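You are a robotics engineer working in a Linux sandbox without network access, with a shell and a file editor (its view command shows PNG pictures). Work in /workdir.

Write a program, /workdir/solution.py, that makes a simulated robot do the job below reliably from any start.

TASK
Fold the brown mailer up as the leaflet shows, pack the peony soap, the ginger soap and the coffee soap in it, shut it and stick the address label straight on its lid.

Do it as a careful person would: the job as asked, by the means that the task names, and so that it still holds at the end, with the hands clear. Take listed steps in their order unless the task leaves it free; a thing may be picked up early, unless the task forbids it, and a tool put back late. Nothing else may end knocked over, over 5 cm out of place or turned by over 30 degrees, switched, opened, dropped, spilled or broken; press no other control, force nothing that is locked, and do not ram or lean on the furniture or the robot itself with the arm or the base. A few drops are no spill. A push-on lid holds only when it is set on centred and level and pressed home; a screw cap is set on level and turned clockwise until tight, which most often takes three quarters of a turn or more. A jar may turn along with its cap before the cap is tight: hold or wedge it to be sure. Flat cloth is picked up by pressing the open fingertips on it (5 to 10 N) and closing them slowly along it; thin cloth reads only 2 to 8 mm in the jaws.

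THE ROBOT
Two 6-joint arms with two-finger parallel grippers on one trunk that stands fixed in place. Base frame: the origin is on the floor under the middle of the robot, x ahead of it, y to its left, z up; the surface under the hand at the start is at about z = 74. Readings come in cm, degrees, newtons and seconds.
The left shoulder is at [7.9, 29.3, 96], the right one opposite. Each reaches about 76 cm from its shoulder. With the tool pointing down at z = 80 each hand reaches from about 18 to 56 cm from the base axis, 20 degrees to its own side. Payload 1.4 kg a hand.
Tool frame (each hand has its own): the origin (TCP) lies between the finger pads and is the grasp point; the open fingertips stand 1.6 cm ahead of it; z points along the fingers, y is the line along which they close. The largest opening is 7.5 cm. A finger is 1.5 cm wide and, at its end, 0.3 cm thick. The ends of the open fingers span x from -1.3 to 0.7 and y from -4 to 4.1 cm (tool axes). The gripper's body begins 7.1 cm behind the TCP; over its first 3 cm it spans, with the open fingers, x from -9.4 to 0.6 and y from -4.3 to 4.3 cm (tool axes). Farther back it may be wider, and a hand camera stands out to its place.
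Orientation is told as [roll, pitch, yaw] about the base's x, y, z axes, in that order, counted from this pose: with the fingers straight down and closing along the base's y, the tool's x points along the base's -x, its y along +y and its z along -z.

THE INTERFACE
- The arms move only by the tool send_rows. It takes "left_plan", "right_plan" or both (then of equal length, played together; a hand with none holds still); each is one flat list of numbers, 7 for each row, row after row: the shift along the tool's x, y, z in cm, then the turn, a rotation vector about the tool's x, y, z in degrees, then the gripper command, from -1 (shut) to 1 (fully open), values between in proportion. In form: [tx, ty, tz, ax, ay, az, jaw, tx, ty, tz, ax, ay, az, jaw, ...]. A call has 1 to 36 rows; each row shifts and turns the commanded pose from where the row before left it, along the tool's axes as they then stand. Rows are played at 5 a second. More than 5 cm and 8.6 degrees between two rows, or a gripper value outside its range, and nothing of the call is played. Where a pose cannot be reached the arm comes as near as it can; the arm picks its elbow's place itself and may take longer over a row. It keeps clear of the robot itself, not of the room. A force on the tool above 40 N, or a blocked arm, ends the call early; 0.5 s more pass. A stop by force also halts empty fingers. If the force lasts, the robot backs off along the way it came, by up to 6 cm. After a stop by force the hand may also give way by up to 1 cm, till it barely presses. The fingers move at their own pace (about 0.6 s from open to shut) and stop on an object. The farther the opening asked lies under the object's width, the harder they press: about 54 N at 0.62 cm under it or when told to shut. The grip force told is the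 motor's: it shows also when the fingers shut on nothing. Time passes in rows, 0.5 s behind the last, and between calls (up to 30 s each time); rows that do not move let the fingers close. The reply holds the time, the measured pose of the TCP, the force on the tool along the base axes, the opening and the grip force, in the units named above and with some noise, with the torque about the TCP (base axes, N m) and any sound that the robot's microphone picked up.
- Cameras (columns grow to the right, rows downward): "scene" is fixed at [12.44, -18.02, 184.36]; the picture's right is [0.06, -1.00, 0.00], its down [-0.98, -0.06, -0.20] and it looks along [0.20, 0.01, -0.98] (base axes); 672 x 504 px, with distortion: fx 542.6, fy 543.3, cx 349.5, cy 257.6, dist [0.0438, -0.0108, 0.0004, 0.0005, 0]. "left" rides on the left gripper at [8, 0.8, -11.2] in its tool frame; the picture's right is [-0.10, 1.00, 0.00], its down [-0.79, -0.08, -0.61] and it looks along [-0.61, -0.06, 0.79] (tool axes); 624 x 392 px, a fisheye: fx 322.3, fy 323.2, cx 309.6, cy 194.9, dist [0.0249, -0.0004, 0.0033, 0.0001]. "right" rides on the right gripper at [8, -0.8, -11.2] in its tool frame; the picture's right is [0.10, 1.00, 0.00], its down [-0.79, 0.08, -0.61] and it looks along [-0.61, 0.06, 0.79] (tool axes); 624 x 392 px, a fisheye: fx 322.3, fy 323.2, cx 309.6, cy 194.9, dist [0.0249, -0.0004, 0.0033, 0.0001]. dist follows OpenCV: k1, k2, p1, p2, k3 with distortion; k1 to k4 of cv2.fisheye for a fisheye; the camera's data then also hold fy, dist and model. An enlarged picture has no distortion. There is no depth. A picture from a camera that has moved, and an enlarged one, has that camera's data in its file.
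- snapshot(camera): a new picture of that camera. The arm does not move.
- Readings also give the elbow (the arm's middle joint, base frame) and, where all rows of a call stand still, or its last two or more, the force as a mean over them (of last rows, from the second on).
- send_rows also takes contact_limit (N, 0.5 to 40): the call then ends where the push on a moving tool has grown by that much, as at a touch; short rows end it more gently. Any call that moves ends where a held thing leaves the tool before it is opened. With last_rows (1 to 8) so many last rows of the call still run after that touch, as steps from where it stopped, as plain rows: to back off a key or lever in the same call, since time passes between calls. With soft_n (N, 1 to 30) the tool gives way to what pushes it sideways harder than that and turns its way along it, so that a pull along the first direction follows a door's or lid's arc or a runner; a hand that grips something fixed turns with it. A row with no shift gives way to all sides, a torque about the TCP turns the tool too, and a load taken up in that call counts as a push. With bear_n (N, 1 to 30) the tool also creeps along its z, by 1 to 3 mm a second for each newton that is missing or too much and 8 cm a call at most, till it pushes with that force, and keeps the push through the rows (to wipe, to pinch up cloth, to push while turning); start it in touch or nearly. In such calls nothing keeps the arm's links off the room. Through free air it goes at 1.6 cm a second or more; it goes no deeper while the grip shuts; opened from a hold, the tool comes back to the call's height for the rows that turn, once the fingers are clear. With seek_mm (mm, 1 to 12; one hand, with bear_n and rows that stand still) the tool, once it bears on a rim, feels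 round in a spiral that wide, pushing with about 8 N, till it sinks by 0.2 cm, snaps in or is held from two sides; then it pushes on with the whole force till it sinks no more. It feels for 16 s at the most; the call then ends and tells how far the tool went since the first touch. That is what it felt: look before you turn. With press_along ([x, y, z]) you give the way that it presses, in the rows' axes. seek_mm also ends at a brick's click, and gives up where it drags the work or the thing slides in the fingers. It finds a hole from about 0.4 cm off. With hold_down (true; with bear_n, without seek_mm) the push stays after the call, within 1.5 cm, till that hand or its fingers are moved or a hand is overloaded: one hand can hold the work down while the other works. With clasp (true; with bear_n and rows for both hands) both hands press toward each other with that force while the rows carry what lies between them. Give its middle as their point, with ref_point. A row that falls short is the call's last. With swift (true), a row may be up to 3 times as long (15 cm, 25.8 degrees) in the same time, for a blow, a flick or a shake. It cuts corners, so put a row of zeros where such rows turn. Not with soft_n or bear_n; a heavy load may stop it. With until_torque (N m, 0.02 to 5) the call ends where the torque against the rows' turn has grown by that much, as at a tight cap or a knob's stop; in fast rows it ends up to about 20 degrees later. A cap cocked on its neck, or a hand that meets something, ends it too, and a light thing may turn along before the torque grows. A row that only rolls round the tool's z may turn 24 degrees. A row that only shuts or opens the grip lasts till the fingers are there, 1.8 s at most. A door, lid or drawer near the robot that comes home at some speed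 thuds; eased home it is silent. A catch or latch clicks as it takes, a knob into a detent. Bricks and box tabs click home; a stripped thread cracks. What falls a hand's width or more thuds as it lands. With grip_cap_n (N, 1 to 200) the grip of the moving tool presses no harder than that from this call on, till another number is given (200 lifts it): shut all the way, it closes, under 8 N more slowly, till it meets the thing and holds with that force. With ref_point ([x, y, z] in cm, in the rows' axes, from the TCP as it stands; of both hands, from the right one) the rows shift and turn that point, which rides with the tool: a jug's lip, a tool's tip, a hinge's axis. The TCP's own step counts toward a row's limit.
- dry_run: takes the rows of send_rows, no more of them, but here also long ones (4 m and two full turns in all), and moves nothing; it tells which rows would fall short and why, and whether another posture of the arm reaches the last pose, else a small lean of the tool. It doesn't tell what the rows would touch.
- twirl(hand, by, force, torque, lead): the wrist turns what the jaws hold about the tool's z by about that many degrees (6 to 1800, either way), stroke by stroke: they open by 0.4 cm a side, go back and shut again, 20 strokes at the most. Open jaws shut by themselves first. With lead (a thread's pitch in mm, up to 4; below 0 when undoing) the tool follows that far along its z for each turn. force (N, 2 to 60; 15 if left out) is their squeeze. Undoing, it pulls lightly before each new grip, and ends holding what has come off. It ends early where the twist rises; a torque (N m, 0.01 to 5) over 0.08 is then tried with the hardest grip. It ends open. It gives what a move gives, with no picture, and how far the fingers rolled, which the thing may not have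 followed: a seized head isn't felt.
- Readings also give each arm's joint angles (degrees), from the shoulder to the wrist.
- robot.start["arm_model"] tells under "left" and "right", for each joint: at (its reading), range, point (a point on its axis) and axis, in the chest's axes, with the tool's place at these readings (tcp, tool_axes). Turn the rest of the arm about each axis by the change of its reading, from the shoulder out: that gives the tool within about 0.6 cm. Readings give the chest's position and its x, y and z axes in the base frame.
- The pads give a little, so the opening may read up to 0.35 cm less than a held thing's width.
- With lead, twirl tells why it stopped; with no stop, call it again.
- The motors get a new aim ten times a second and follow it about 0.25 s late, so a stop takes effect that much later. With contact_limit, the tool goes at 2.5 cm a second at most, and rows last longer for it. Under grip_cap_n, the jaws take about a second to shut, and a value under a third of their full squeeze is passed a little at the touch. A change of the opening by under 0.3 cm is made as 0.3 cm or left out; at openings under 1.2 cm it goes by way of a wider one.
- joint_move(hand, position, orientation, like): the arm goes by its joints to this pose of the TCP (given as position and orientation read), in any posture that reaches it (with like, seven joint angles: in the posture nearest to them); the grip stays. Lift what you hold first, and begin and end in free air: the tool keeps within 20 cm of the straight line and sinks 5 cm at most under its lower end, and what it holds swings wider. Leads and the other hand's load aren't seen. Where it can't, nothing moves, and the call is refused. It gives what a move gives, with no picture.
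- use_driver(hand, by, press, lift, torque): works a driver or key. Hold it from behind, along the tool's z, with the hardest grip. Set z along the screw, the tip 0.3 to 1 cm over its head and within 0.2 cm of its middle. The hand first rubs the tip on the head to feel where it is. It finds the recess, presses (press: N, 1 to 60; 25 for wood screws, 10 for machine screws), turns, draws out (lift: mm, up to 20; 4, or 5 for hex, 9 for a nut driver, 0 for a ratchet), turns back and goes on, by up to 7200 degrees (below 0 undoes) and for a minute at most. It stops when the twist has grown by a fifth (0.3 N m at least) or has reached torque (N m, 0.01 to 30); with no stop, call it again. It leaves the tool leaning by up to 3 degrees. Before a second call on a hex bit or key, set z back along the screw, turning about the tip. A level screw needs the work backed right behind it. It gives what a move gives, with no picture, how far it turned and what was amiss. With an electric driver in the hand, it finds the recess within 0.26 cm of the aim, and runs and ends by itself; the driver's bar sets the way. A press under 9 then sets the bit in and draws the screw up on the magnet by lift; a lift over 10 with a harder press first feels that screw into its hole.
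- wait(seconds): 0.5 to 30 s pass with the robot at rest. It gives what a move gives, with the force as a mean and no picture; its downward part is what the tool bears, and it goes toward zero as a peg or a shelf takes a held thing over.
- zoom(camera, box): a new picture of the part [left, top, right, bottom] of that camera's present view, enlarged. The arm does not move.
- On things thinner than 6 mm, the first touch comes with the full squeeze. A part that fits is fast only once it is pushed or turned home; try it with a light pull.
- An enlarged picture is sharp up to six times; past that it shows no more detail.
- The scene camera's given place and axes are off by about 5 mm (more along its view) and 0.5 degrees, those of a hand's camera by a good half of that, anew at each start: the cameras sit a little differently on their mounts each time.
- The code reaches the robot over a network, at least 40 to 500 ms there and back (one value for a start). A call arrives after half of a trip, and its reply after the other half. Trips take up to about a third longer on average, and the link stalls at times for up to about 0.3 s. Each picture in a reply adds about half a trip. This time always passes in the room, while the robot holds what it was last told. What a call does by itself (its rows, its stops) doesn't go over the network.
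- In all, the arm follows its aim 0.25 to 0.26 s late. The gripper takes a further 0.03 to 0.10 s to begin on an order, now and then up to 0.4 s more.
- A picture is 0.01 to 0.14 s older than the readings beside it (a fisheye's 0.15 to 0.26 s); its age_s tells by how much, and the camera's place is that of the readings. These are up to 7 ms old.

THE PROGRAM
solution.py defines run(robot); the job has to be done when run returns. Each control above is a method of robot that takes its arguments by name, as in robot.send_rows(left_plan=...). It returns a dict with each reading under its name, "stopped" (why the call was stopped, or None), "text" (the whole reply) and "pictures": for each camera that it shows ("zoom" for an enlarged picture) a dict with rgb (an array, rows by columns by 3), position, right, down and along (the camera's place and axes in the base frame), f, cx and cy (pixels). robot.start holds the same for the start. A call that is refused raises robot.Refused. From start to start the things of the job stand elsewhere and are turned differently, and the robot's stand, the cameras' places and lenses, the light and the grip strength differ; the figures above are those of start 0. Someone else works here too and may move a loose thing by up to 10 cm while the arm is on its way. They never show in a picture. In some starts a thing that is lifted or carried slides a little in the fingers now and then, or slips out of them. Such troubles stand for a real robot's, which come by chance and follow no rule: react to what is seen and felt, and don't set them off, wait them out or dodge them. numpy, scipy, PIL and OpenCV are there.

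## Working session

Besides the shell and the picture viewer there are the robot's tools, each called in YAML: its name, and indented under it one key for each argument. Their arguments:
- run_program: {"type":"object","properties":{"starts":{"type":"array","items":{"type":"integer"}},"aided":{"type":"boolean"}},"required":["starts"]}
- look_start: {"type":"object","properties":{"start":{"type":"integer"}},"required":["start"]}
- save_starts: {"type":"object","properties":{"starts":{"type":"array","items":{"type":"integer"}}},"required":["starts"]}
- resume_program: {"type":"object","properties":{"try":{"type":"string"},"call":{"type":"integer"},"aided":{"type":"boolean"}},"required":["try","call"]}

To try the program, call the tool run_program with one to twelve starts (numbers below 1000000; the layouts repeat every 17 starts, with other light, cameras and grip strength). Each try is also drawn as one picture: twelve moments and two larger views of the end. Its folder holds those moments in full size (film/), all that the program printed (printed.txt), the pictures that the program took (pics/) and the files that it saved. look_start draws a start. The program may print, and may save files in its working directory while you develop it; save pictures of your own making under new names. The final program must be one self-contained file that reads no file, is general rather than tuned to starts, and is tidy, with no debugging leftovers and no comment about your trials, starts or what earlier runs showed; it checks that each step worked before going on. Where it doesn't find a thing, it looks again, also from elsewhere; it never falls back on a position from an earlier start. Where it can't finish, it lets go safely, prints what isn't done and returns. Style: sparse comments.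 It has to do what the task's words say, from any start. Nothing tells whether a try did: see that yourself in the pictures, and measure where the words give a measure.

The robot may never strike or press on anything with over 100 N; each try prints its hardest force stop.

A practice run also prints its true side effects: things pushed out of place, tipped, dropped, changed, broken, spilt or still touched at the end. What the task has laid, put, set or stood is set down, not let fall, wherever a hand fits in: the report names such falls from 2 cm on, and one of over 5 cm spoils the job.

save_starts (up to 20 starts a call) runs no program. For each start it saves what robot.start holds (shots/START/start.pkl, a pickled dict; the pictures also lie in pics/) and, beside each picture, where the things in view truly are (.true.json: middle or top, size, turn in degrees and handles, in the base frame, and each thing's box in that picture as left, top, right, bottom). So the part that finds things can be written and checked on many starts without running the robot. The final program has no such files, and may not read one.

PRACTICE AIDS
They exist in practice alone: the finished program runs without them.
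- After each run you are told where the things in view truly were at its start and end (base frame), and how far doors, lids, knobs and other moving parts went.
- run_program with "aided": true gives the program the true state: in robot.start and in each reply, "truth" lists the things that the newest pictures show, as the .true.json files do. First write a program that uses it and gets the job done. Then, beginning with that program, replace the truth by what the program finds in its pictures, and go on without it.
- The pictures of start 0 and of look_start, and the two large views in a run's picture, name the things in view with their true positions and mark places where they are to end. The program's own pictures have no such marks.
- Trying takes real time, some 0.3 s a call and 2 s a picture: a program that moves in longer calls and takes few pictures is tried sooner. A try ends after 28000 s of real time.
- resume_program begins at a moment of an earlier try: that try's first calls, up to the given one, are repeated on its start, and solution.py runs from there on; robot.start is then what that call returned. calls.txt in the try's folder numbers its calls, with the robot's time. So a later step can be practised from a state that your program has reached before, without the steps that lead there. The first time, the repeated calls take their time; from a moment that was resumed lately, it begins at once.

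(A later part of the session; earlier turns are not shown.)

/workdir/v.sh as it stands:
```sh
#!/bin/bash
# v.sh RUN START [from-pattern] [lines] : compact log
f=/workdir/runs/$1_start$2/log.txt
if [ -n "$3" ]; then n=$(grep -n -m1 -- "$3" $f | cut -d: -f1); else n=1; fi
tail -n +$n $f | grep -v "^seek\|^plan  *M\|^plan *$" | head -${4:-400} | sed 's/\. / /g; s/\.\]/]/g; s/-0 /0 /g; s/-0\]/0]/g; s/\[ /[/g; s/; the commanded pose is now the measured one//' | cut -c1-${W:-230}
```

```bash
cd /workdir && W=200 ./v.sh 091 14 "" 400 | grep -v "^clamp\|^rolled\|^soap" | cut -c1-200
```

```text
  look10 0.86 [46.4  9.3 23.8] [0.5  0  -0.8] 
found [46.39  9.27 23.77] {'peony': array([69.5,  37.4, 160.8]), 'ginger': array([56.3, 38.1,  2.8]), 'coffee': array([46 ,  37.5, 172.7])} [43.57 -19.03 -32.87] 34.5 46.5
== call 10 t10 survey
peony (0, 41, 180, 10, -14) [5.2 -4.27 4.2 ] 0.84 M[0.5 -0.2] -1  
ginger (0, 15, 0, 0, 0) [0.28 -0.06 0 ] 0.97 M[0.5 -0.2] -1  
laid [56.5 42 0 ] 14 l[22.3 26.5 0.9] e[-0.1 0.6 0.5][0 1 1] x[2 -1 -5] w4.6 g28 M[0.5 -0.2] -1  
  look26 0.94 [46.4  9.4 23.8] [0.5 -0.1 -0.8] 
  look29 0.87 [46.4  9.4 23.8] [0.5 -0.1 -0.8] 
  look32 0.85 [46.4  9.4 23.8] [0.5 -0.1 -0.8] 
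  look35 0.86 [46.4  9.5 23.8] [0.5 -0.2 -0.8] 
== call 35 t75 calibrated
* the front flap would not lift way 4 ease 6 at [46.44 9.46 23.77] M[0.4 -0.3] -1  
  look38 0.19 [46.4  9.5 23.8] [0.5 -0.2 -0.8] 
  look38 0.38 [47.4  7.2 25.5] [-0.5  2.1 -2.5] 
== call 38 t82 NOT DONE
* the front flap would not lift way 5 ease 8 at [47.38 7.21 25.54] M[0.5 2.1] -3  
  look40 0.35 [47.3  7.3 25.4] [-0.4  2  -2.4] 
  look40 0.54 [46.9  8  24.9] [0   1.3 -1.9] 
  look49 0.96 [46.2  8.7 24.3] [0.4  0.5 -1.3] 
== call 49 t109 ok
plan [[42.0, 6.0, -5.0], [42.0, 8.0, -15.0], [42.0, 8.0, 0.0], [43.5, 8.0, 0.0], [43.5, 18.0, 0.0], [45.0, 10.0, -20.0], [45.0, 20.0, -20.0]] M[0.6 0.2] -1  
  look52 0.95 [46.1  9.3 24 ] [0.5 -0.1 -1 ] 
slid l[6.7 21.9 0.2] e[-0.2 0.1 -0.1][0 0 0] x[2 1 -4] w0.0 g42 r[-4.2 4.1 0.5] e[0.3 0.3 0.2][0 0 1] x[-1 -2 -5] w0.0 g37 M[1.2 6.7] -17  
  look58 0.93 [43.9 15.9  7.4] [0.5 0  -0.4] 
plan [[42.0, 6.0, -5.0], [42.0, 8.0, -15.0], [42.0, 8.0, 0.0], [43.5, 8.0, 0.0], [43.5, 18.0, 0.0], [45.0, 10.0, -20.0], [45.0, 20.0, -20.0]] M[0.5 -0.1] 0  
  look61 0.93 [44  15.9  7.5] [0.4 0  -0.5] 
slid l[1.3 16.2 0.2] e[-0.3 0.2 -0.1][1 0 0] x[1 1 -4] w0.0 g43 r[-1.6 12 0.3] e[0.4 0.2 0 ][0 0 0] x[-1 -2 -6] w0.0 g42 M[0.2 1.6] -5  
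  look67 0.93 [43.4 17.6  2.9] [0.6  0.1 -0.9] 
* the left back ear flap would not lift way 0 ease 14 at [43.44 17.6 2.89] M[0.6 0.1] -1  
  look70 0.70 [43.5 17.5  2.7] [0.5  0.2 -0.7] 
  look76 0.88 [43.4 17.6  3.1] [0.5  0.3 -0.1] lbe20/23
== call 76 t166 ok
* the left inner flap would not lift way 0 ease 14 at [43.36 17.61 3.1 ] M[0.6 0.3] 0  
  look78 0.85 [43.4 17.7  2.9] [0.5 0.2 0.1] lbe20/23
  look85 0.73 [43.4 17.8  2.8] [0.4 0.4 0.2] li16/24 lbe20/23
== call 85 t186 NOT DONE
* the left inner flap would not lift way 1 ease 14 at [43.35 17.76 2.85] M[0.5 0.4] 0  
  look87 0.72 [43.4 17.8  2.9] [0.4 0.4 0.1] li17/24 lbe20/23
  look93 0.72 [43.1 18   2.6] [0.6  0.6 -0.6] li38/41 lbe20/23
== call 93 t206 ok
* the right back ear flap would not lift way 4 ease 13 at [43.07 18.01 2.56] M[0.7 0.6] -1  
  look95 0.89 [43.3 18   2.9] [0.4  0.6 -0.9] 
  look101 0.85 [43.2 18.2  2.3] [0.7  0  -0.3] 
== call 101 t226 ok
* the right inner flap would not lift way 5 ease 13 at [43.15 18.15 2.26] M[0.7 0 ] 0  
  look103 0.70 [43.2 18   2.5] [0.7  0.2 -0.5] 
  look110 0.79 [43.2 17.8  2.3] [0.8 -0.2 -0.3] 
== call 110 t247 ok
* the front would not stand up way 2 ease 14 at [43.15 17.76 2.25] M[0.8 -0.2] 0  
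  look114 0.76 [43.3 17.7  2 ] [0.7 -0.1  0 ] lbe21/23
over r[0 6.7 3.7] e[-1.3 0.2 1.5][1 2 0] x[9 -5 -17] w5.0 M[0.8 -0.1] 0 F145 lfe-20 rfe-20 
  !! 124 |stopped in row 5 (right hand): the arm was blocked (hand on something outside)
  look131 0.79 [43.6 17.5  2.3] [0.4  0.1 -0.3] rfe-40/-35 lfe-39/-35 lbe21/23
== call 131 t288 ok
* the left front ear would not stay in way 0 ease 12 at [43.58 17.54 2.3 ] M[0.4 0 ] 0  
over l[-6.1 7 3.8] e[-1 -0.2 -0.2][0 2 0] x[-2 0 0] w0.0 g39 r[-6.6 5.5 4 ] e[-0.5 0 -0.5][0 0 0] x[0 1 -10] w0.2 g56 M[0.2 0.1] 0 F88 lfe13 
  look144 0.81 [43.3 17.6  2.6] [0.5 0  -0.6] rfe-39/-35
== call 144 t320 NOT DONE
* the left front ear would not stay in way 0 ease 12 at [43.34 17.62 2.56] M[0.5 0 ] -1  
over l[-5.6 7.3 3.9] e[-0.5 0.1 -0.1][0 2 0] x[-3 -1 -3] w0.0 g42 r[-6.5 5.4 4.1] e[-0.4 -0.1 -0.4][0 1 0] x[0 0 -11] w0.2 g55 M[0.3 0 ] 0 lfe172 
  look157 0.78 [43.1 17.7  2.9] [0.5 -0.1  0.1] lfe98/92 rfe-39/-35
== call 157 t349 ok
plan [[42.0, 6.0, -5.0], [42.0, 8.0, -15.0], [42.0, 8.0, 0.0], [43.5, 8.0, 0.0], [45.0, 10.0, -20.0], [45.0, 20.0, -20.0]] M[0.5 -0.1] 0  
  look160 0.77 [43.2 17.6  3 ] [0.4 0   0 ] lfe98/92 rfe-39/-35
slid l[6.9 5.6 0.1] e[0 0.5 -0.2][1 0 0] x[0 -3 -6] w0.0 g39 r[-3.8 20.3 0.2] e[0.2 -0.3 -0.1][-1 -1 0] x[0 3 -3] w0.0 g42 M[1.4 -6 ] -16 li38 
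  look166 0.80 [44.4  11.6 -12.8] [0.5  0.1 -0.2] lfe98/92 rfe-39/-35
plan [[42.0, 6.0, -5.0], [42.0, 8.0, -15.0], [42.0, 8.0, 0.0], [43.5, 8.0, 0.0], [45.0, 10.0, -20.0], [45.0, 20.0, -20.0]] M[0.4 0.2] 0  
coffee (0, 15, 180, 0, 0) [6.61 1.54 -40 ] 0.72 M[0.4 0.2] 0  
plan [[42.0, 6.0, -5.0], [42.0, 8.0, -15.0], [42.0, 8.0, 0.0], [43.5, 8.0, 0.0], [43.5, 24.0, 10.0], [45.0, 10.0, -20.0]] M[0.4 0.2] 0  
  look172 0.77 [44.4  11.6 -12.8] [0.5  0.1 -0.2] lfe98/92 rfe-39/-35
slid l[2.5 12.3 0.1] e[-0.2 -0.2 -0.2][-1 0 0] x[1 -2 -6] w0.0 g42 r[-0.5 15.2 0.3] e[0.3 -0.1 0 ][0 -1 0] x[1 2 -3] w0.0 g38 M[1.2 -1.1] -5  
  look178 0.78 [45   10.2 -17.4] [0.4  0.1 -0.6] lfe98/92 rfe-39/-35
* the right front ear would not stay in way 0 ease 5 at [44.97 10.2 -17.42] M[0.4 0.2] -1  
over l[-6.4 5.2 4.3] e[-0.4 -0.3 -0.2][0 1 0] x[0 0 -10] w0.3 g55 r[-5.1 7 4.1] e[0 -0.2 0.1][-1 1 0] x[-4 0 -3] w0.0 g42 M[0.4 0.2] -1 rfe172 
  look191 0.79 [45.1  10.3 -17.8] [0.3 0  -0.2] lfe98/92
== call 191 t424 ok
coffee (0, -8, 180, 13, 22) [-0.08 0.08 0 ] 0.88 M[0.3 0.1] 0  
  !! 199 |stopped in row 1 (left hand): the held thing left the tool
* the left back ear would not stand up way 5 ease 5 at [45.14 10.31 -17.76] M[0.4 -0.6] 0  
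  look205 0.44 [45.2  10.3 -17.8] [0.1 -0.7 -0.2] li38/35 lfe98/92
  look205 0.79 [45    9.6 -17.5] [0.3  0  -0.5] li38/35 lfe98/92
  !! 213 |left hand out of reach, approached as far as the arm can: row 17 (row 17: the arm would meet the other arm; short by 0.7 cm and 1.0 degrees)
over l[8 6.7 4.4] e[0 0.1 -0.1][0 0 0] x[0 0 0] w5.0 M[0.2 0.1] -1 lbe111 rfe90 
  !! 215 |left hand out of reach, approached as far as the arm can: row 1 (row 1: the arm would meet the other arm; short by 2.3 cm and 2.0 degrees)
  !! 217 |left hand out of reach, approached as far as the arm can: row 1 (row 1: the arm would meet the other arm; short by 2.2 cm and 2.0 degrees)
  look221 0.79 [44.5   8  -19.8] [0.3 0  -0.2] li38/35 rfe93/90 lfe98/92 lbe66/62
== call 221 t482 NOT DONE
* the left back ear would not stand up way 2 ease 5 at [44.5 8.04 -19.79] M[0.3 0.1] 0  
  look225 0.74 [44.5   8.1 -19.7] [0.3 -0.1 -0.3] rfe93/90 li38/35 lfe98/92
  !! 230 |left hand out of reach, approached as far as the arm can: row 7 (row 7: the arm would meet the other arm; short by 0.8 cm and 1.0 degrees)
over l[8.3 7.5 4.9] e[-0.1 0.1 -0.1][0 0 0] x[0 0 0] w5.0 M[0.3 0.1] 0 lbe98 
  !! 232 |left hand out of reach, approached as far as the arm can: row 1 (row 1: the arm would meet the other arm; short by 0.6 cm and 1.0 degrees)
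  !! 234 |left hand out of reach, approached as far as the arm can: row 1 (row 1: the arm would meet the other arm; short by 2.8 cm and 2.0 degrees)
  look238 0.79 [44.4   7.5 -20.8] [0.2 -0.1 -0.2] li38/35 rfe93/90 lfe98/92 lbe65/62
== call 238 t512 NOT DONE
plan [[42.0, 6.0, -5.0], [42.0, 8.0, -15.0], [42.0, 8.0, 0.0], [42.0, 12.0, 0.0], [43.5, 8.0, 0.0], [43.5, 14.0, 5.0], [43.5, 24.0, 10.0]] M[0.3 0 ] 0  
  look241 0.70 [44.3   7.4 -20.8] [0.3 0  -0.2] rfe93/90 lfe98/92 li38/35 lbe65/62
slid l[-9.2 16.3 0.1] e[-0.4 -0.3 -0.1][-1 1 0] x[-1 -1 -5] w0.0 g37 r[0.8 10.1 0.3] e[-0.3 0.4 0 ][1 1 0] x[2 0 -6] w0.0 M[-2.1 3.3] 13  
  look247 0.74 [43.1 11.1 -7.3] [0.4  0.1 -0.7] lfe98/92 rfe93/90 li38/35 lbe65/62
plan [[42.0, 6.0, -5.0], [42.0, 8.0, -15.0], [42.0, 8.0, 0.0], [42.0, 12.0, 0.0], [43.5, 8.0, 0.0], [43.5, 14.0, 5.0], [43.5, 24.0, 10.0]] M[0.4 0.2] -1  
  look250 0.73 [43.1 11.1 -7.4] [0.4  0.1 -0.6] lfe98/92 rfe93/90 li38/35 lbe65/62
slid l[-3.3 14.7 0.3] e[-0.3 0 0 ][0 1 0] x[-1 -2 -5] w0.0 g38 r[0.5 13.1 0.4] e[-0.1 0 0.1][0 0 0] x[1 2 -3] w0.0 g40 M[-0.5 1.3] 3  
  look256 0.76 [42.3 12.2 -3 ] [0.5  0.2 -1 ] lfe98/92 rfe93/90 li38/35 lbe65/61
plan [[42.0, 6.0, -5.0], [42.0, 8.0, -15.0], [42.0, 8.0, 0.0], [42.0, 12.0, 0.0], [43.5, 8.0, 0.0], [43.5, 14.0, 5.0], [43.5, 24.0, 10.0]] M[0.5 0.2] -1  
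  look259 0.76 [42.4 12.3 -2.9] [0.4  0.1 -1.1] lfe98/92 rfe93/90 li37/35 lbe64/61
slid l[-1.2 13.9 0.2] e[-0.1 0.2 -0.1][0 0 0] x[-2 -1 -5] w0.0 g38 r[0.2 14.8 0.2] e[-0.1 0.6 0 ][1 0 0] x[2 1 -5] w0.0 g43 M[0.3 0 ] 1  
  look265 0.74 [42.2 12.1 -1.1] [0.5  0.2 -0.9] lfe98/92 rfe93/90 li37/35 lbe64/61
* the left back ear would not stand up way 1 ease 4 at [42.22 12.14 -1.09] M[0.5 0.2] -1  
  look269 0.77 [42.3 12.2 -1.1] [0.4  0.1 -0.9] rfe93/90 li37/35 lfe98/92
  !! 276 |left hand out of reach, approached as far as the arm can: row 9 (row 9: the arm would meet the other arm; short by 0.4 cm and 0.0 degrees)
over l[8.2 6 4.6] e[0.1 0.1 0.1][0 0 0] x[0 0 -1] w5.0 M[0.4 0.1] -1 lbe123 
  !! 278 |left hand out of reach, approached as far as the arm can: row 1 (row 1: the arm would meet the other arm; short by 0.9 cm and 1.0 degrees)
  !! 280 |left hand out of reach, approached as far as the arm can: row 1 (row 1: the arm would meet the other arm; short by 3.3 cm and 3.0 degrees)
  look284 0.82 [42.3 11.8 -2.3] [0.3  0  -0.7] li37/35 rfe93/90 lfe98/92 lbe78/75
== call 284 t591 ok
plan [[42.0, 6.0, -5.0], [42.0, 8.0, -15.0], [42.0, 8.0, 0.0], [43.5, 8.0, 0.0], [43.5, 14.0, 5.0], [43.5, 24.0, 10.0]] M[0.3 0 ] -1  
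  look287 0.82 [42.3 11.8 -2.2] [0.3  0  -0.8] rfe93/90 lfe98/92 lbe78/75
slid l[-0.4 16.8 0.1] e[0.2 0.7 -0.2][2 -1 0] x[0 1 -3] w0.0 g38 r[2.6 12 0.2] e[-0.3 0.4 -0.1][0 1 0] x[1 -2 -7] w0.0 g42 M[1.4 2 ] 4  
  look293 0.80 [43.2 13.6  2.6] [0.5  0.1 -0.6] rfe93/90 lfe98/92 lbe78/75
* the right back ear would not stand up way 0 ease 10 at [43.16 13.62 2.57] M[0.5 0.1] -1  
  look297 0.82 [43.2 13.6  2.6] [0.5  0.1 -0.6] lfe98/92 lbe78/75 rfe93/90
over r[8.1 4.6 1.8] e[-0.4 0.2 -0.4][0 1 0] x[0 -1 -3] w5.0 M[0.5 0.1] -1 rbe172 
  look308 0.86 [43.2 13.6  2.6] [0.4  0.1 -0.6] rfe93/90 lfe98/92 lbe78/75
== call 308 t642 ok
plan [[42.0, 6.0, -5.0], [42.0, 8.0, -15.0], [42.0, 8.0, 0.0], [42.0, 12.0, 0.0], [43.5, 8.0, 0.0], [43.5, 24.0, 10.0]] M[0.4 0.1] -1  
  look311 0.79 [43.2 13.7  2.6] [0.4  0  -0.6] rfe93/90 lfe98/92 lbe78/75
slid l[-0.9 12.6 0.2] e[-0.3 0.2 -0.1][1 0 0] x[-1 -2 -5] w0.0 g42 r[-1.6 15.9 0.3] e[0.3 0.3 0 ][1 -1 0] x[-2 1 -3] w0.0 M[-0.4 -1 ] -2  
  look317 0.73 [42.2 12.5  1.4] [0.6  0.1 -0.4] lfe98/92 rfe93/90 lbe78/74
plan [[42.0, 6.0, -5.0], [42.0, 8.0, -15.0], [42.0, 8.0, 0.0], [42.0, 12.0, 0.0], [43.5, 8.0, 0.0], [43.5, 24.0, 10.0]] M[0.6 0.1] 0  
  look320 0.74 [42.3 12.5  1.4] [0.5  0.1 -0.4] rfe93/90 lfe98/92 lbe78/74
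slid l[-0.2 13.7 0.1] e[-0.2 0.2 -0.2][0 1 0] x[0 -3 -6] w0.0 g40 r[-0.4 14.8 0.2] e[0.2 0.3 0 ][1 -1 0] x[-2 1 -3] w0.0 g42 M[0.4 0 ] 0  
  look326 0.74 [42.2 12.3  1.1] [0.5  0.2 -0.1] lfe98/92 rfe93/90 lbe78/74
* the left back ear would not stand up way 3 ease 4 at [42.19 12.34 1.07] M[0.5 0.2] 0  
  look330 0.81 [42.2 12.4  1 ] [0.5  0.1 0 ] rfe93/90 lfe98/92
  !! 337 |left hand out of reach, approached as far as the arm can: row 8 (row 8: the arm would meet the other arm; short by 0.5 cm and 0.0 degrees)
over l[8.2 6 4.7] e[0.1 0.1 0.1][0 0 0] x[0 0 0] w4.9 M[0.5 0.1] 0 lbe121 
  !! 339 |left hand out of reach, approached as far as the arm can: row 1 (row 1: the arm would meet the other arm; short by 1.5 cm and 1.0 degrees)
  !! 341 |left hand out of reach, approached as far as the arm can: row 1 (row 1: the arm would meet the other arm; short by 2.1 cm and 2.0 degrees)
  look345 0.83 [42.2 12.3  0.7] [0.5  0.1 -0.7] rfe93/84 lfe98/92 lbe78/75
== call 345 t706 ok
plan [[42.0, 6.0, -5.0], [42.0, 8.0, -15.0], [42.0, 8.0, 0.0], [43.5, 8.0, 0.0], [43.5, 24.0, 10.0]] M[0.5 0.1] -1  
  look348 0.78 [42.2 12.4  0.8] [0.5  0  -0.8] rfe93/84 lfe98/92 lbe78/75
slid l[3.5 9.5 0.1] e[-0.1 0.4 -0.2][1 0 0] x[0 -3 -5] w0.0 g42 r[-3.8 17.8 0.3] e[0.2 0 0 ][0 -1 0] x[-1 2 -3] w0.0 g42 M[0.4 -3 ] -12  
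  look354 0.71 [42.1   9.2 -10.1] [0.5  0.2 -0.9] lfe98/92 rfe93/84 lbe78/74
plan [[42.0, 6.0, -5.0], [42.0, 8.0, -15.0], [42.0, 8.0, 0.0], [43.5, 8.0, 0.0], [43.5, 24.0, 10.0]] M[0.5 0.3] -1  
  look357 0.73 [42.1   9.2 -10.1] [0.5  0.2 -0.9] lfe98/92 rfe93/84 lbe78/74
slid l[1.1 12.9 0.1] e[-0.2 0.2 -0.2][0 1 0] x[2 -2 -6] w0.0 g37 r[-1 14.9 0.3] e[0.1 -0.3 0 ][-1 -1 -1] x[-2 2 -2] w0.0 g37 M[0.8 -0.5] -4  
  look363 0.74 [42.2   8.6 -13.9] [0.6  0.2 -1.1] lfe98/92 rfe93/90 lbe78/74
* the left side did not lock way 1 ease 3 at [42.22 8.64 -13.91] M[0.5 0.3] -1  
raised r[8 10.9 3.1] e[0.9 0.4 -0.8][-1 -2 2] x[-4 1 -4] w0.2 g30 M[0.5 0.1] -2 B14 rbe89 
raised l[4.5 10.2 3.1] e[-0.7 -0.3 -0.6][0 2 -1] x[1 0 -13] w0.2 g56 M[0.3 0.1] -2 B41 lbe90 
raised r[3.1 10.7 4.2] e[-0.1 0.2 0.2][0 0 0] x[-1 0 -13] w0.2 g30 M[0.4 0.1] -1 B70 lbe75 
  look383 0.67 [42.2   8.3 -14.4] [0.4  0.3 -0.6] rbe98/90 rfe93/90 lfe98/92
raised l[-2.1 10.7 0.3] e[-5.8 0.2 -4 ][0 12 1] x[0 0 -2] w0.0 g37 M[-1 0.9] 3 F80 lbe60 lfe89 
raised r[2.4 10 4 ] e[-0.7 -0.5 0 ][-1 1 -1] x[0 1 -14] w0.2 g28 M[-0.9 0.8] 0 B38 
  look398 0.50 [41.1   9.1 -13.8] [0.5  0.2 -0.2] rbe98/88 rfe93/90 lfe98/88
raised l[-0.5 10.8 0.3] e[-5.5 0.3 -3.6][0 11 1] x[1 0 -4] w0.0 g42 M[-2.5 -0.4] 16 tilt28 z76.9 B28 lo2 
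  !! 408 |stopped in row 5 (right hand): the held thing left the tool
raised r[0.7 13.2 0.5] e[-2.4 2.7 -3.5][5 6 0] x[-1 0 -3] w0.0 g43 M[-3.7 0.2] 14 rbe71 
  look412 0.15 [35.4 10.3 -7.3] [2.2 -0.1  7.3] rfe93/90 rbe98/71 lbe77/60
Traceback (most recent call last):
  File "solution.py", line 2817, in run
    work(job,tasks)
    ~~~~^^^^^^^^^^^
  File "solution.py", line 2662, in work
    task.attempt(job, way)
    ~~~~~~~~~~~~^^^^^^^^^^
  File "solution.py", line 2231, in attempt
    raise Failed(self.trouble)
<run_path>.Failed: the left side did not lock

<run_path>.Failed: the left side did not lock
```

View /workdir/runs/091_start14/film.png

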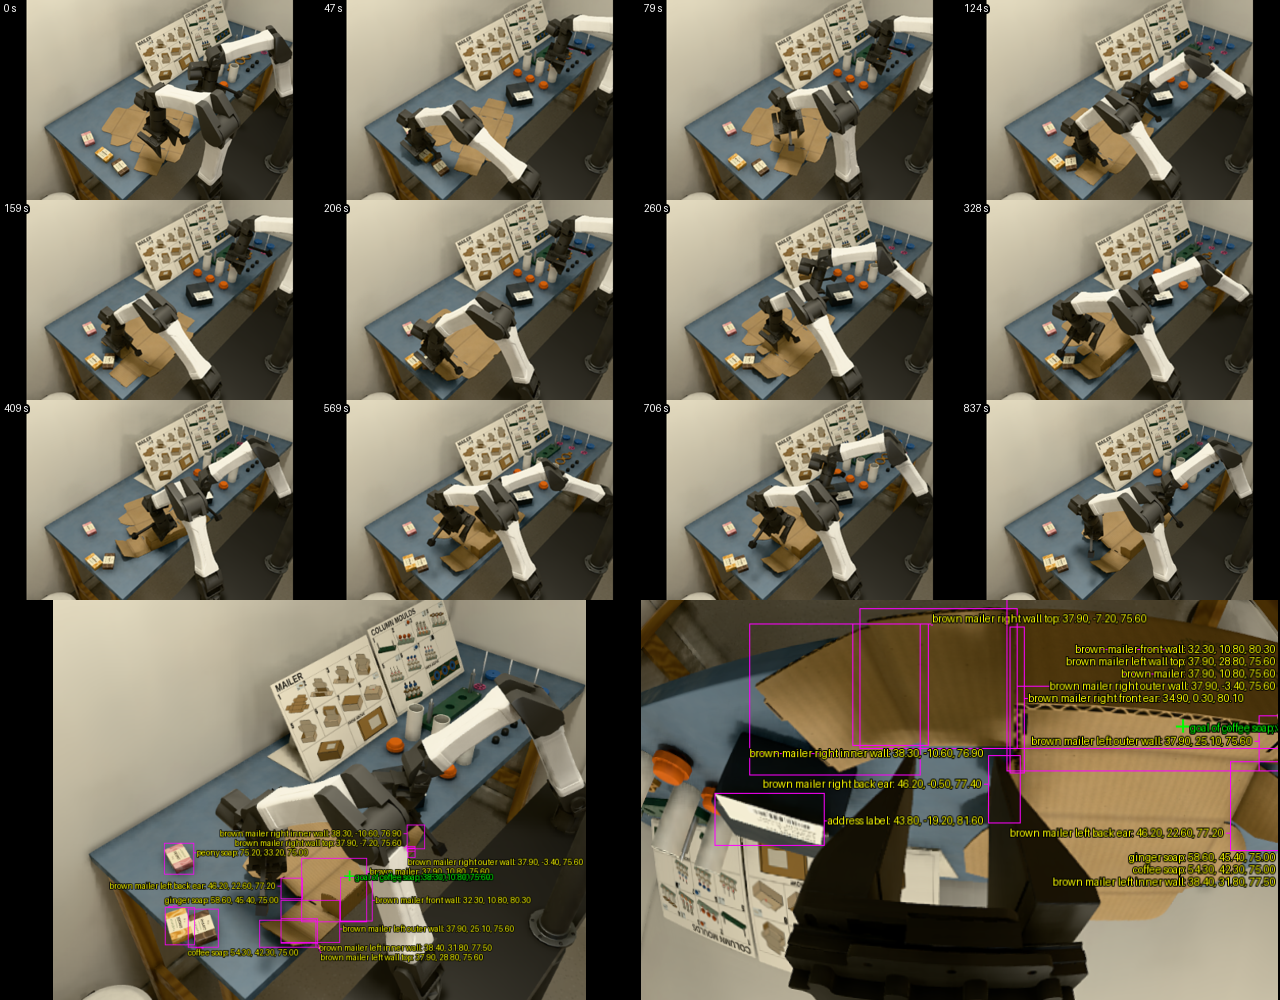

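```bash
cd /workdir && cat build.sh && ls runs | tail -12 && wc -l src/* && grep -n -i "stuck" runs/091_start10/log.txt runs/091_start9/log.txt runs/091_start11/log.txt | cut -c1-300
```

```text
#!/bin/bash
# build.sh exp/file.py [resume checkpoint] : sources + dev helpers + experiment -> solution.py
cd /workdir; cat src/[a-y]_*.py dev.py exp/h.py $1 > solution.py; python3 -m py_compile solution.py
if [ -n "$2" ]; then echo $2 > resume.txt; else rm -f resume.txt; fi
088_start2
088_start5
089_start12
089_start14
089_start7
089_start8
090_start0
090_start1
091_start10
091_start11
091_start14
091_start9
   143 src/a_geom.py
    55 src/b_camera.py
   342 src/c_robot.py
   144 src/d_mailer.py
   296 src/e_track.py
   143 src/f_find.py
    59 src/g_room.py
   236 src/h_job.py
   190 src/i_move.py
   249 src/j_soap.py
   401 src/k_fold.py
   201 src/l_shut.py
   150 src/m_label.py
    73 src/y_main.py
  2682 total
runs/091_start10/log.txt:258:stuck [ 0.4 -1.09 4.21] 1.00 M[ 0.7 -0.2] 1  
runs/091_start9/log.txt:274:stuck [ 0.7 -0.57 1.5 ] 1.00 M[ 0.4 -0. ] -0  
runs/091_start11/log.txt:258:stuck [ 0.13 -1.24 -0.22] 1.00 M[0.3 0.2] -1  
```

```bash
cd /workdir && cat src/m_label.py && sed -n 235,262p runs/091_start10/log.txt | cut -c1-220
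```

```text
ON_LID = pose((0, -1, 6.9))
PINCH = vec(-1.9, 2.3, 0)
SHUT = {**BOX, "lid": 90, "tuck": 90, "left wing": 90, "right wing": 90}
LABEL_GRASPS = [("left", yaw) for yaw in range(2, 43, 5)] + [("right", yaw) for yaw in (32, 38, 45)]


def on_label(grasp, back=0.0, opening=0.0, up=0.0, aside=0.0):
    """The step that has a near corner of the label between the fingers, in the label's frame."""
    hand, yaw = grasp
    R = rot(EZ, yaw) @ tilted(0, 66, -90)
    return touch(PINCH + (0.3 * aside, aside, up) - back * unit(R[:, 2] * (1, 1, 0)), R, opening).mirrored(SIDE[hand])


def off_label(grasp):
    return on_label(grasp, 5, 3.8, 10, 2)


def on_stuck_label(hand, x, y, opening, force=0.0):
    """The step that presses on the label; y counts toward the hand's own side."""
    return touch((x, y, 0), tilted(-90, 20, -90), opening, force=-force * EZ).mirrored(SIDE[hand])


def label_grasp(job):
    """The grasp that reaches the feeder best; the left hand is preferred, as its side of the feeder is free."""
    def merit(grasp):
        steps = [off_label(grasp), on_label(grasp, 6, 3.8, 4), on_label(grasp), on_label(grasp, 1, 0, 9)]
        reach = job.reach(grasp[0], [step.placed(job.label) for step in steps])
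        return min(reach, EASY if grasp[0] == "left" else 1) - 0.03 * abs(grasp[1] - 32)

    return max(LABEL_GRASPS, key=merit)


def search_label(job):
    """Looks for the label on its feeder, from one place after another."""
    job.rest("left")
    for step in SURVEY:
        job.arms.move({"right": step.mirrored(-1)}, rest=3)
        label, fit = sight_label(job.picture("right"), LABEL_SPOTS)
        if fit > 0.33:
            job.label, job.room.feeder = label, feeder_block(label)
            return
    raise Failed("the label is neither on its feeder nor on the lid")


def light_on(view, label):
    return np.nanmedian(view.values(view.light, apply(label, spots((-2.2, 0.8, 1), (-3.5, 3.5, 1), (0, 0, 1)))))


def take_label(job, grasp):
    """Peels the label off its feeder. Returns False where it is to be tried anew."""
    hand = grasp[0]
    job.arms.move({OTHER[hand]: touch((34, -52, 100), tilted(20, 30, 0), OPEN) if hand == "left" else REST})
    job.arms.move({hand: [off_label(grasp), on_label(grasp, 6, 3.8, 4)]}, job.label, rest=3)
    for back, up, spread in ((3.5, 1.4, vec(2, 2, 0.5, 1.5, 1.5, 8)), (3, -0.2, vec(1, 1, 0.5, 1.5, 1.5, 3))):
        view = job.picture(hand)
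        T, share = fit_label(view, job.label, spread)
        S(job, f'label {grasp} {twist_between(job.label, T)} {share:.2f}', [])
        if share < 0.6:
            job.arms.move({hand: off_label(grasp)}, job.label)
            search_label(job)
            return False
        job.label = T
        job.arms.move({hand: on_label(grasp, back, 3.8, up)}, job.label, speed=7, rest=2)
        job.arms.settle(hand)
    job.arms.move({hand: on_label(grasp, 0, 3.8, -0.2)}, job.label, speed=6, rest=1)
    job.arms.grip({hand: 0})
    S(job, 'pinched', [hand])
    job.arms.move({hand: [on_label(grasp, back, 0, up) for back, up in ((0, 1), (0.3, 2.5), (1, 5))]}, job.label, speed=4)
    job.arms.move({hand: on_label(grasp, 1, 0, 9)}, job.label, speed=8, rest=2)
    darker = light_on(view, job.label) - light_on(job.picture(hand), job.label)
    S(job, f'darker {darker:.2f}', [])
    return not darker < 0.5


def view_lid(job, hand):
    job.arms.move({hand: lifted(on_stuck_label(hand, 1, 9, OPEN), 9 * EZ)}, job.place @ ON_LID, rest=2)
    job.track.may_have_moved(0.3, 1)
    job.look(hand)
    return job.views[0]


def turn_in_fingers(job, grasp, view):
    """How far the drooping label has turned in the fingers."""
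    hand, yaw = grasp
    flat = job.arms[hand].at @ inv(on_label(grasp).T)
    guesses = [Step(turn_about(PINCH, rot(EZ, yaw) @ EX, 31) @ turn_about(PINCH, EZ, turn)) for turn in (0, -14, 14, -28, 28)]
    fits = [fit_label(view, flat @ guess.mirrored(SIDE[hand]).T, vec(1, 1, 1, 5, 5, 8)) for guess in guesses]
    label, share = max(fits, key=lambda fit: fit[1])
    R = (inv(flat) @ label)[:3, :3]
    turn = atan2(R[1, 0] - R[0, 1], R[0, 0] + R[1, 1])
    S(job, f'in fingers {turn:.1f} {share:.2f} {truth_of(tru(job)).get("address label")}', [])
    return turn if share > 0.55 and abs(turn) > 3 else 0.0


def stick_label(job, grasp):
    """Lays the label on the lid, far end first, and holds it down while the finger under it comes out."""
    hand, other = grasp[0], OTHER[grasp[0]]
    job.arms.move({hand: on_label(grasp, -1, 0, 9)}, job.place @ ON_LID, speed=15)
    turn = turn_in_fingers(job, grasp, view_lid(job, other))
    ckpt(job, [], 'held')
    lid = job.place @ ON_LID
    frame = lid @ turn_about(np.zeros(3), EZ, -turn)
    arc = [on_label(grasp, -0.8 * (8.3 - np.sqrt(8.3 ** 2 - min(up, 4.3) ** 2)), 0, up) for up in (5.5, 4, 2.5, 1.5, 0.7)]
    job.arms.move({hand: arc[0]}, frame, speed=8, rest=1)
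    job.arms.settle(hand)
    job.arms.move({hand: arc}, frame, speed=3, rest=2)
    press = on_stuck_label(other, 0.3, 2.5, 3.2, 6)
    job.arms.move({other: [lifted(press, 3 * EZ), lifted(press, 0.7 * EZ)]}, lid, speed=8, rest=1)
    job.arms.move({other: [lifted(press, 0), press]}, lid, rest=2)
    job.arms.move({hand: [on_label(grasp, back, 1.4, 1.3) for back in (0, 0, 0, 4)]}, frame, speed=3, rest=1)
    job.arms.move({hand: [on_label(grasp, 7, 1.4, 6), on_label(grasp, 8, OPEN, 12, 8)]}, frame, speed=14)
    dabs = [lifted(press, EZ)]
    for y in (3.4, 0.8, -1.4, -3.4):
        dab = on_stuck_label(other, 0, y, 3.8, 6)
        dabs += [lifted(dab, 1.3 * EZ), lifted(dab, 0), dab, dab, lifted(dab, 0), lifted(dab, 1.3 * EZ)]
    job.arms.move({other: dabs + [lifted(dabs[-1], 4 * EZ)]}, lid, speed=6)


class Label(Task):
    shape, trouble = SHUT, "the label is not on the lid"

    def keys(self, grasp):
        hand, other = grasp[0], OTHER[grasp[0]]
        keys = [(hand, on_label(grasp, 0, 0, up)) for up in (1.5, 9)] + [(other, on_stuck_label(other, 0, y, 3.8)) for y in (-3.4, 3.4)]
        return [(h, step.placed(ON_LID).mirrored(SIDE[h])) for h, step in keys] + list(both(beside_box(2)).items())

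    def way(self, job, spot):
        return label_grasp(job)

    def ease(self, job, where):
        grasp = label_grasp(job)
        self.ways = [grasp]
        steps = on_label(grasp, 0, 3), on_label(grasp, 3, 3, 1.4)
        hand = np.vstack([apply(job.label @ step.T, hand_points(grasp[0], 3)) for step in steps])
        seen_from_box = np.array([apply(inv(T), hand) for T in on_table(*where.T)])
        return np.minimum(super().ease(job, where), 8 * box_blocks(np.eye(4))[0].distance(seen_from_box).min(axis=1) + 2)

    def done(self, job):
        return job.labelled

    def attempt(self, job, grasp):
        if take_label(job, grasp):
            stick_label(job, grasp)
            label, share = fit_label(view_lid(job, OTHER[grasp[0]]), job.place @ ON_LID, vec(2, 2, 0.1, 0.5, 0.5, 8))
            S(job, f'stuck {spot_of(inv(job.place) @ label)} {share:.2f}', [])
            job.labelled = share > 0.4
            if job.labelled and abs(heading(inv(job.place) @ label)) > 5:
                print("The label is not straight.")
opened l[-0.8 1.6 9.5] e[ 1. 0.6 -0.1][ 1. -1. 1.] x[-3. 1. -2.] w6.8 M[ 0.6 -0.2] -2 L72 T103 
pressed l[-0.7 1.2 8.1] e[1.6 0.2 1.3][ 0. -4. 2.] x[ 0. -3. -16.] w7.3 M[ 0.6 -0.2] -2 L79 T99 
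  look380 0.69 [37.9 -1.1 -4.5] [ 0.7 -0.3  0.5] 
seek 1.48 1.48 M[ 0.7 -0.2] 1 rw103 
== call 380 t787 NOT DONE
plan M[ 0.7 -0.2] 1  
* the lid is not shut way 0 ease 10 at [37.91 -1.13 -4.51] M[ 0.7 -0.2] 1  
pressed l[-3.4 2.5 5.9] e[-1.1 1.5 -0.9][3. 3. 1.] x[ 2. -4. -26.] w7.2 M[ 1.1 -0.5] 1 L92 T88 
  look386 0.66 [38.4 -1.5 -4.4] [ 0.6 -0.2  0.4] 
seek 1.50 1.50 M[ 0.6 -0.2] 0 ri91 
== call 386 t800 ok
plan M[ 0.6 -0.2] 0  
* the label is not on the lid way 0 ease 14 at [38.41 -1.47 -4.37] M[ 0.6 -0.2] 0  
label ('left', 17) [-0.09 0.16 0.84 -0.4 0.69 0.87] 1.00 M[ 0.6 -0.2] 0  
label ('left', 17) [-0.13 0. -0.11 0.22 0.36 0.26] 1.00 M[ 0.6 -0.2] 0  
pinched l[ -0.1 -36.1 8.3] e[-0. -0.2 0.4][-1. -0. 0.] x[-0. 0. -1.] w0.0 g61 M[ 0.6 -0.2] 0  
darker 1.66 M[ 0.6 -0.2] 0  
  look402 0.58 [38.2 -1.4 -4.1] [ 0.8 -0.3  0.1] L87/92
seek 0.50 0.50 M[ 0.8 -0.2] 0  
in fingers 2.5 0.78 {'name': 'address label', 'centre': [39.4, -3.5, 88.6], 'size': [9.0, 6.0, 0.0], 'yaw': -93.0, 'tilt': 32, 'foot_top_z': [86.0, 91.1]} M[ 0.8 -0.2] 0  
== call 402 t828 held
  look413 0.72 [38.6 -1.5 -5.6] [ 0.6 -0.2  0.6] L87/92
seek 0.79 0.79 M[ 0.7 -0.2] 1  
stuck [ 0.4 -1.09 4.21] 1.00 M[ 0.7 -0.2] 1  
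== call 413 t855 ok
ALL DONE
```

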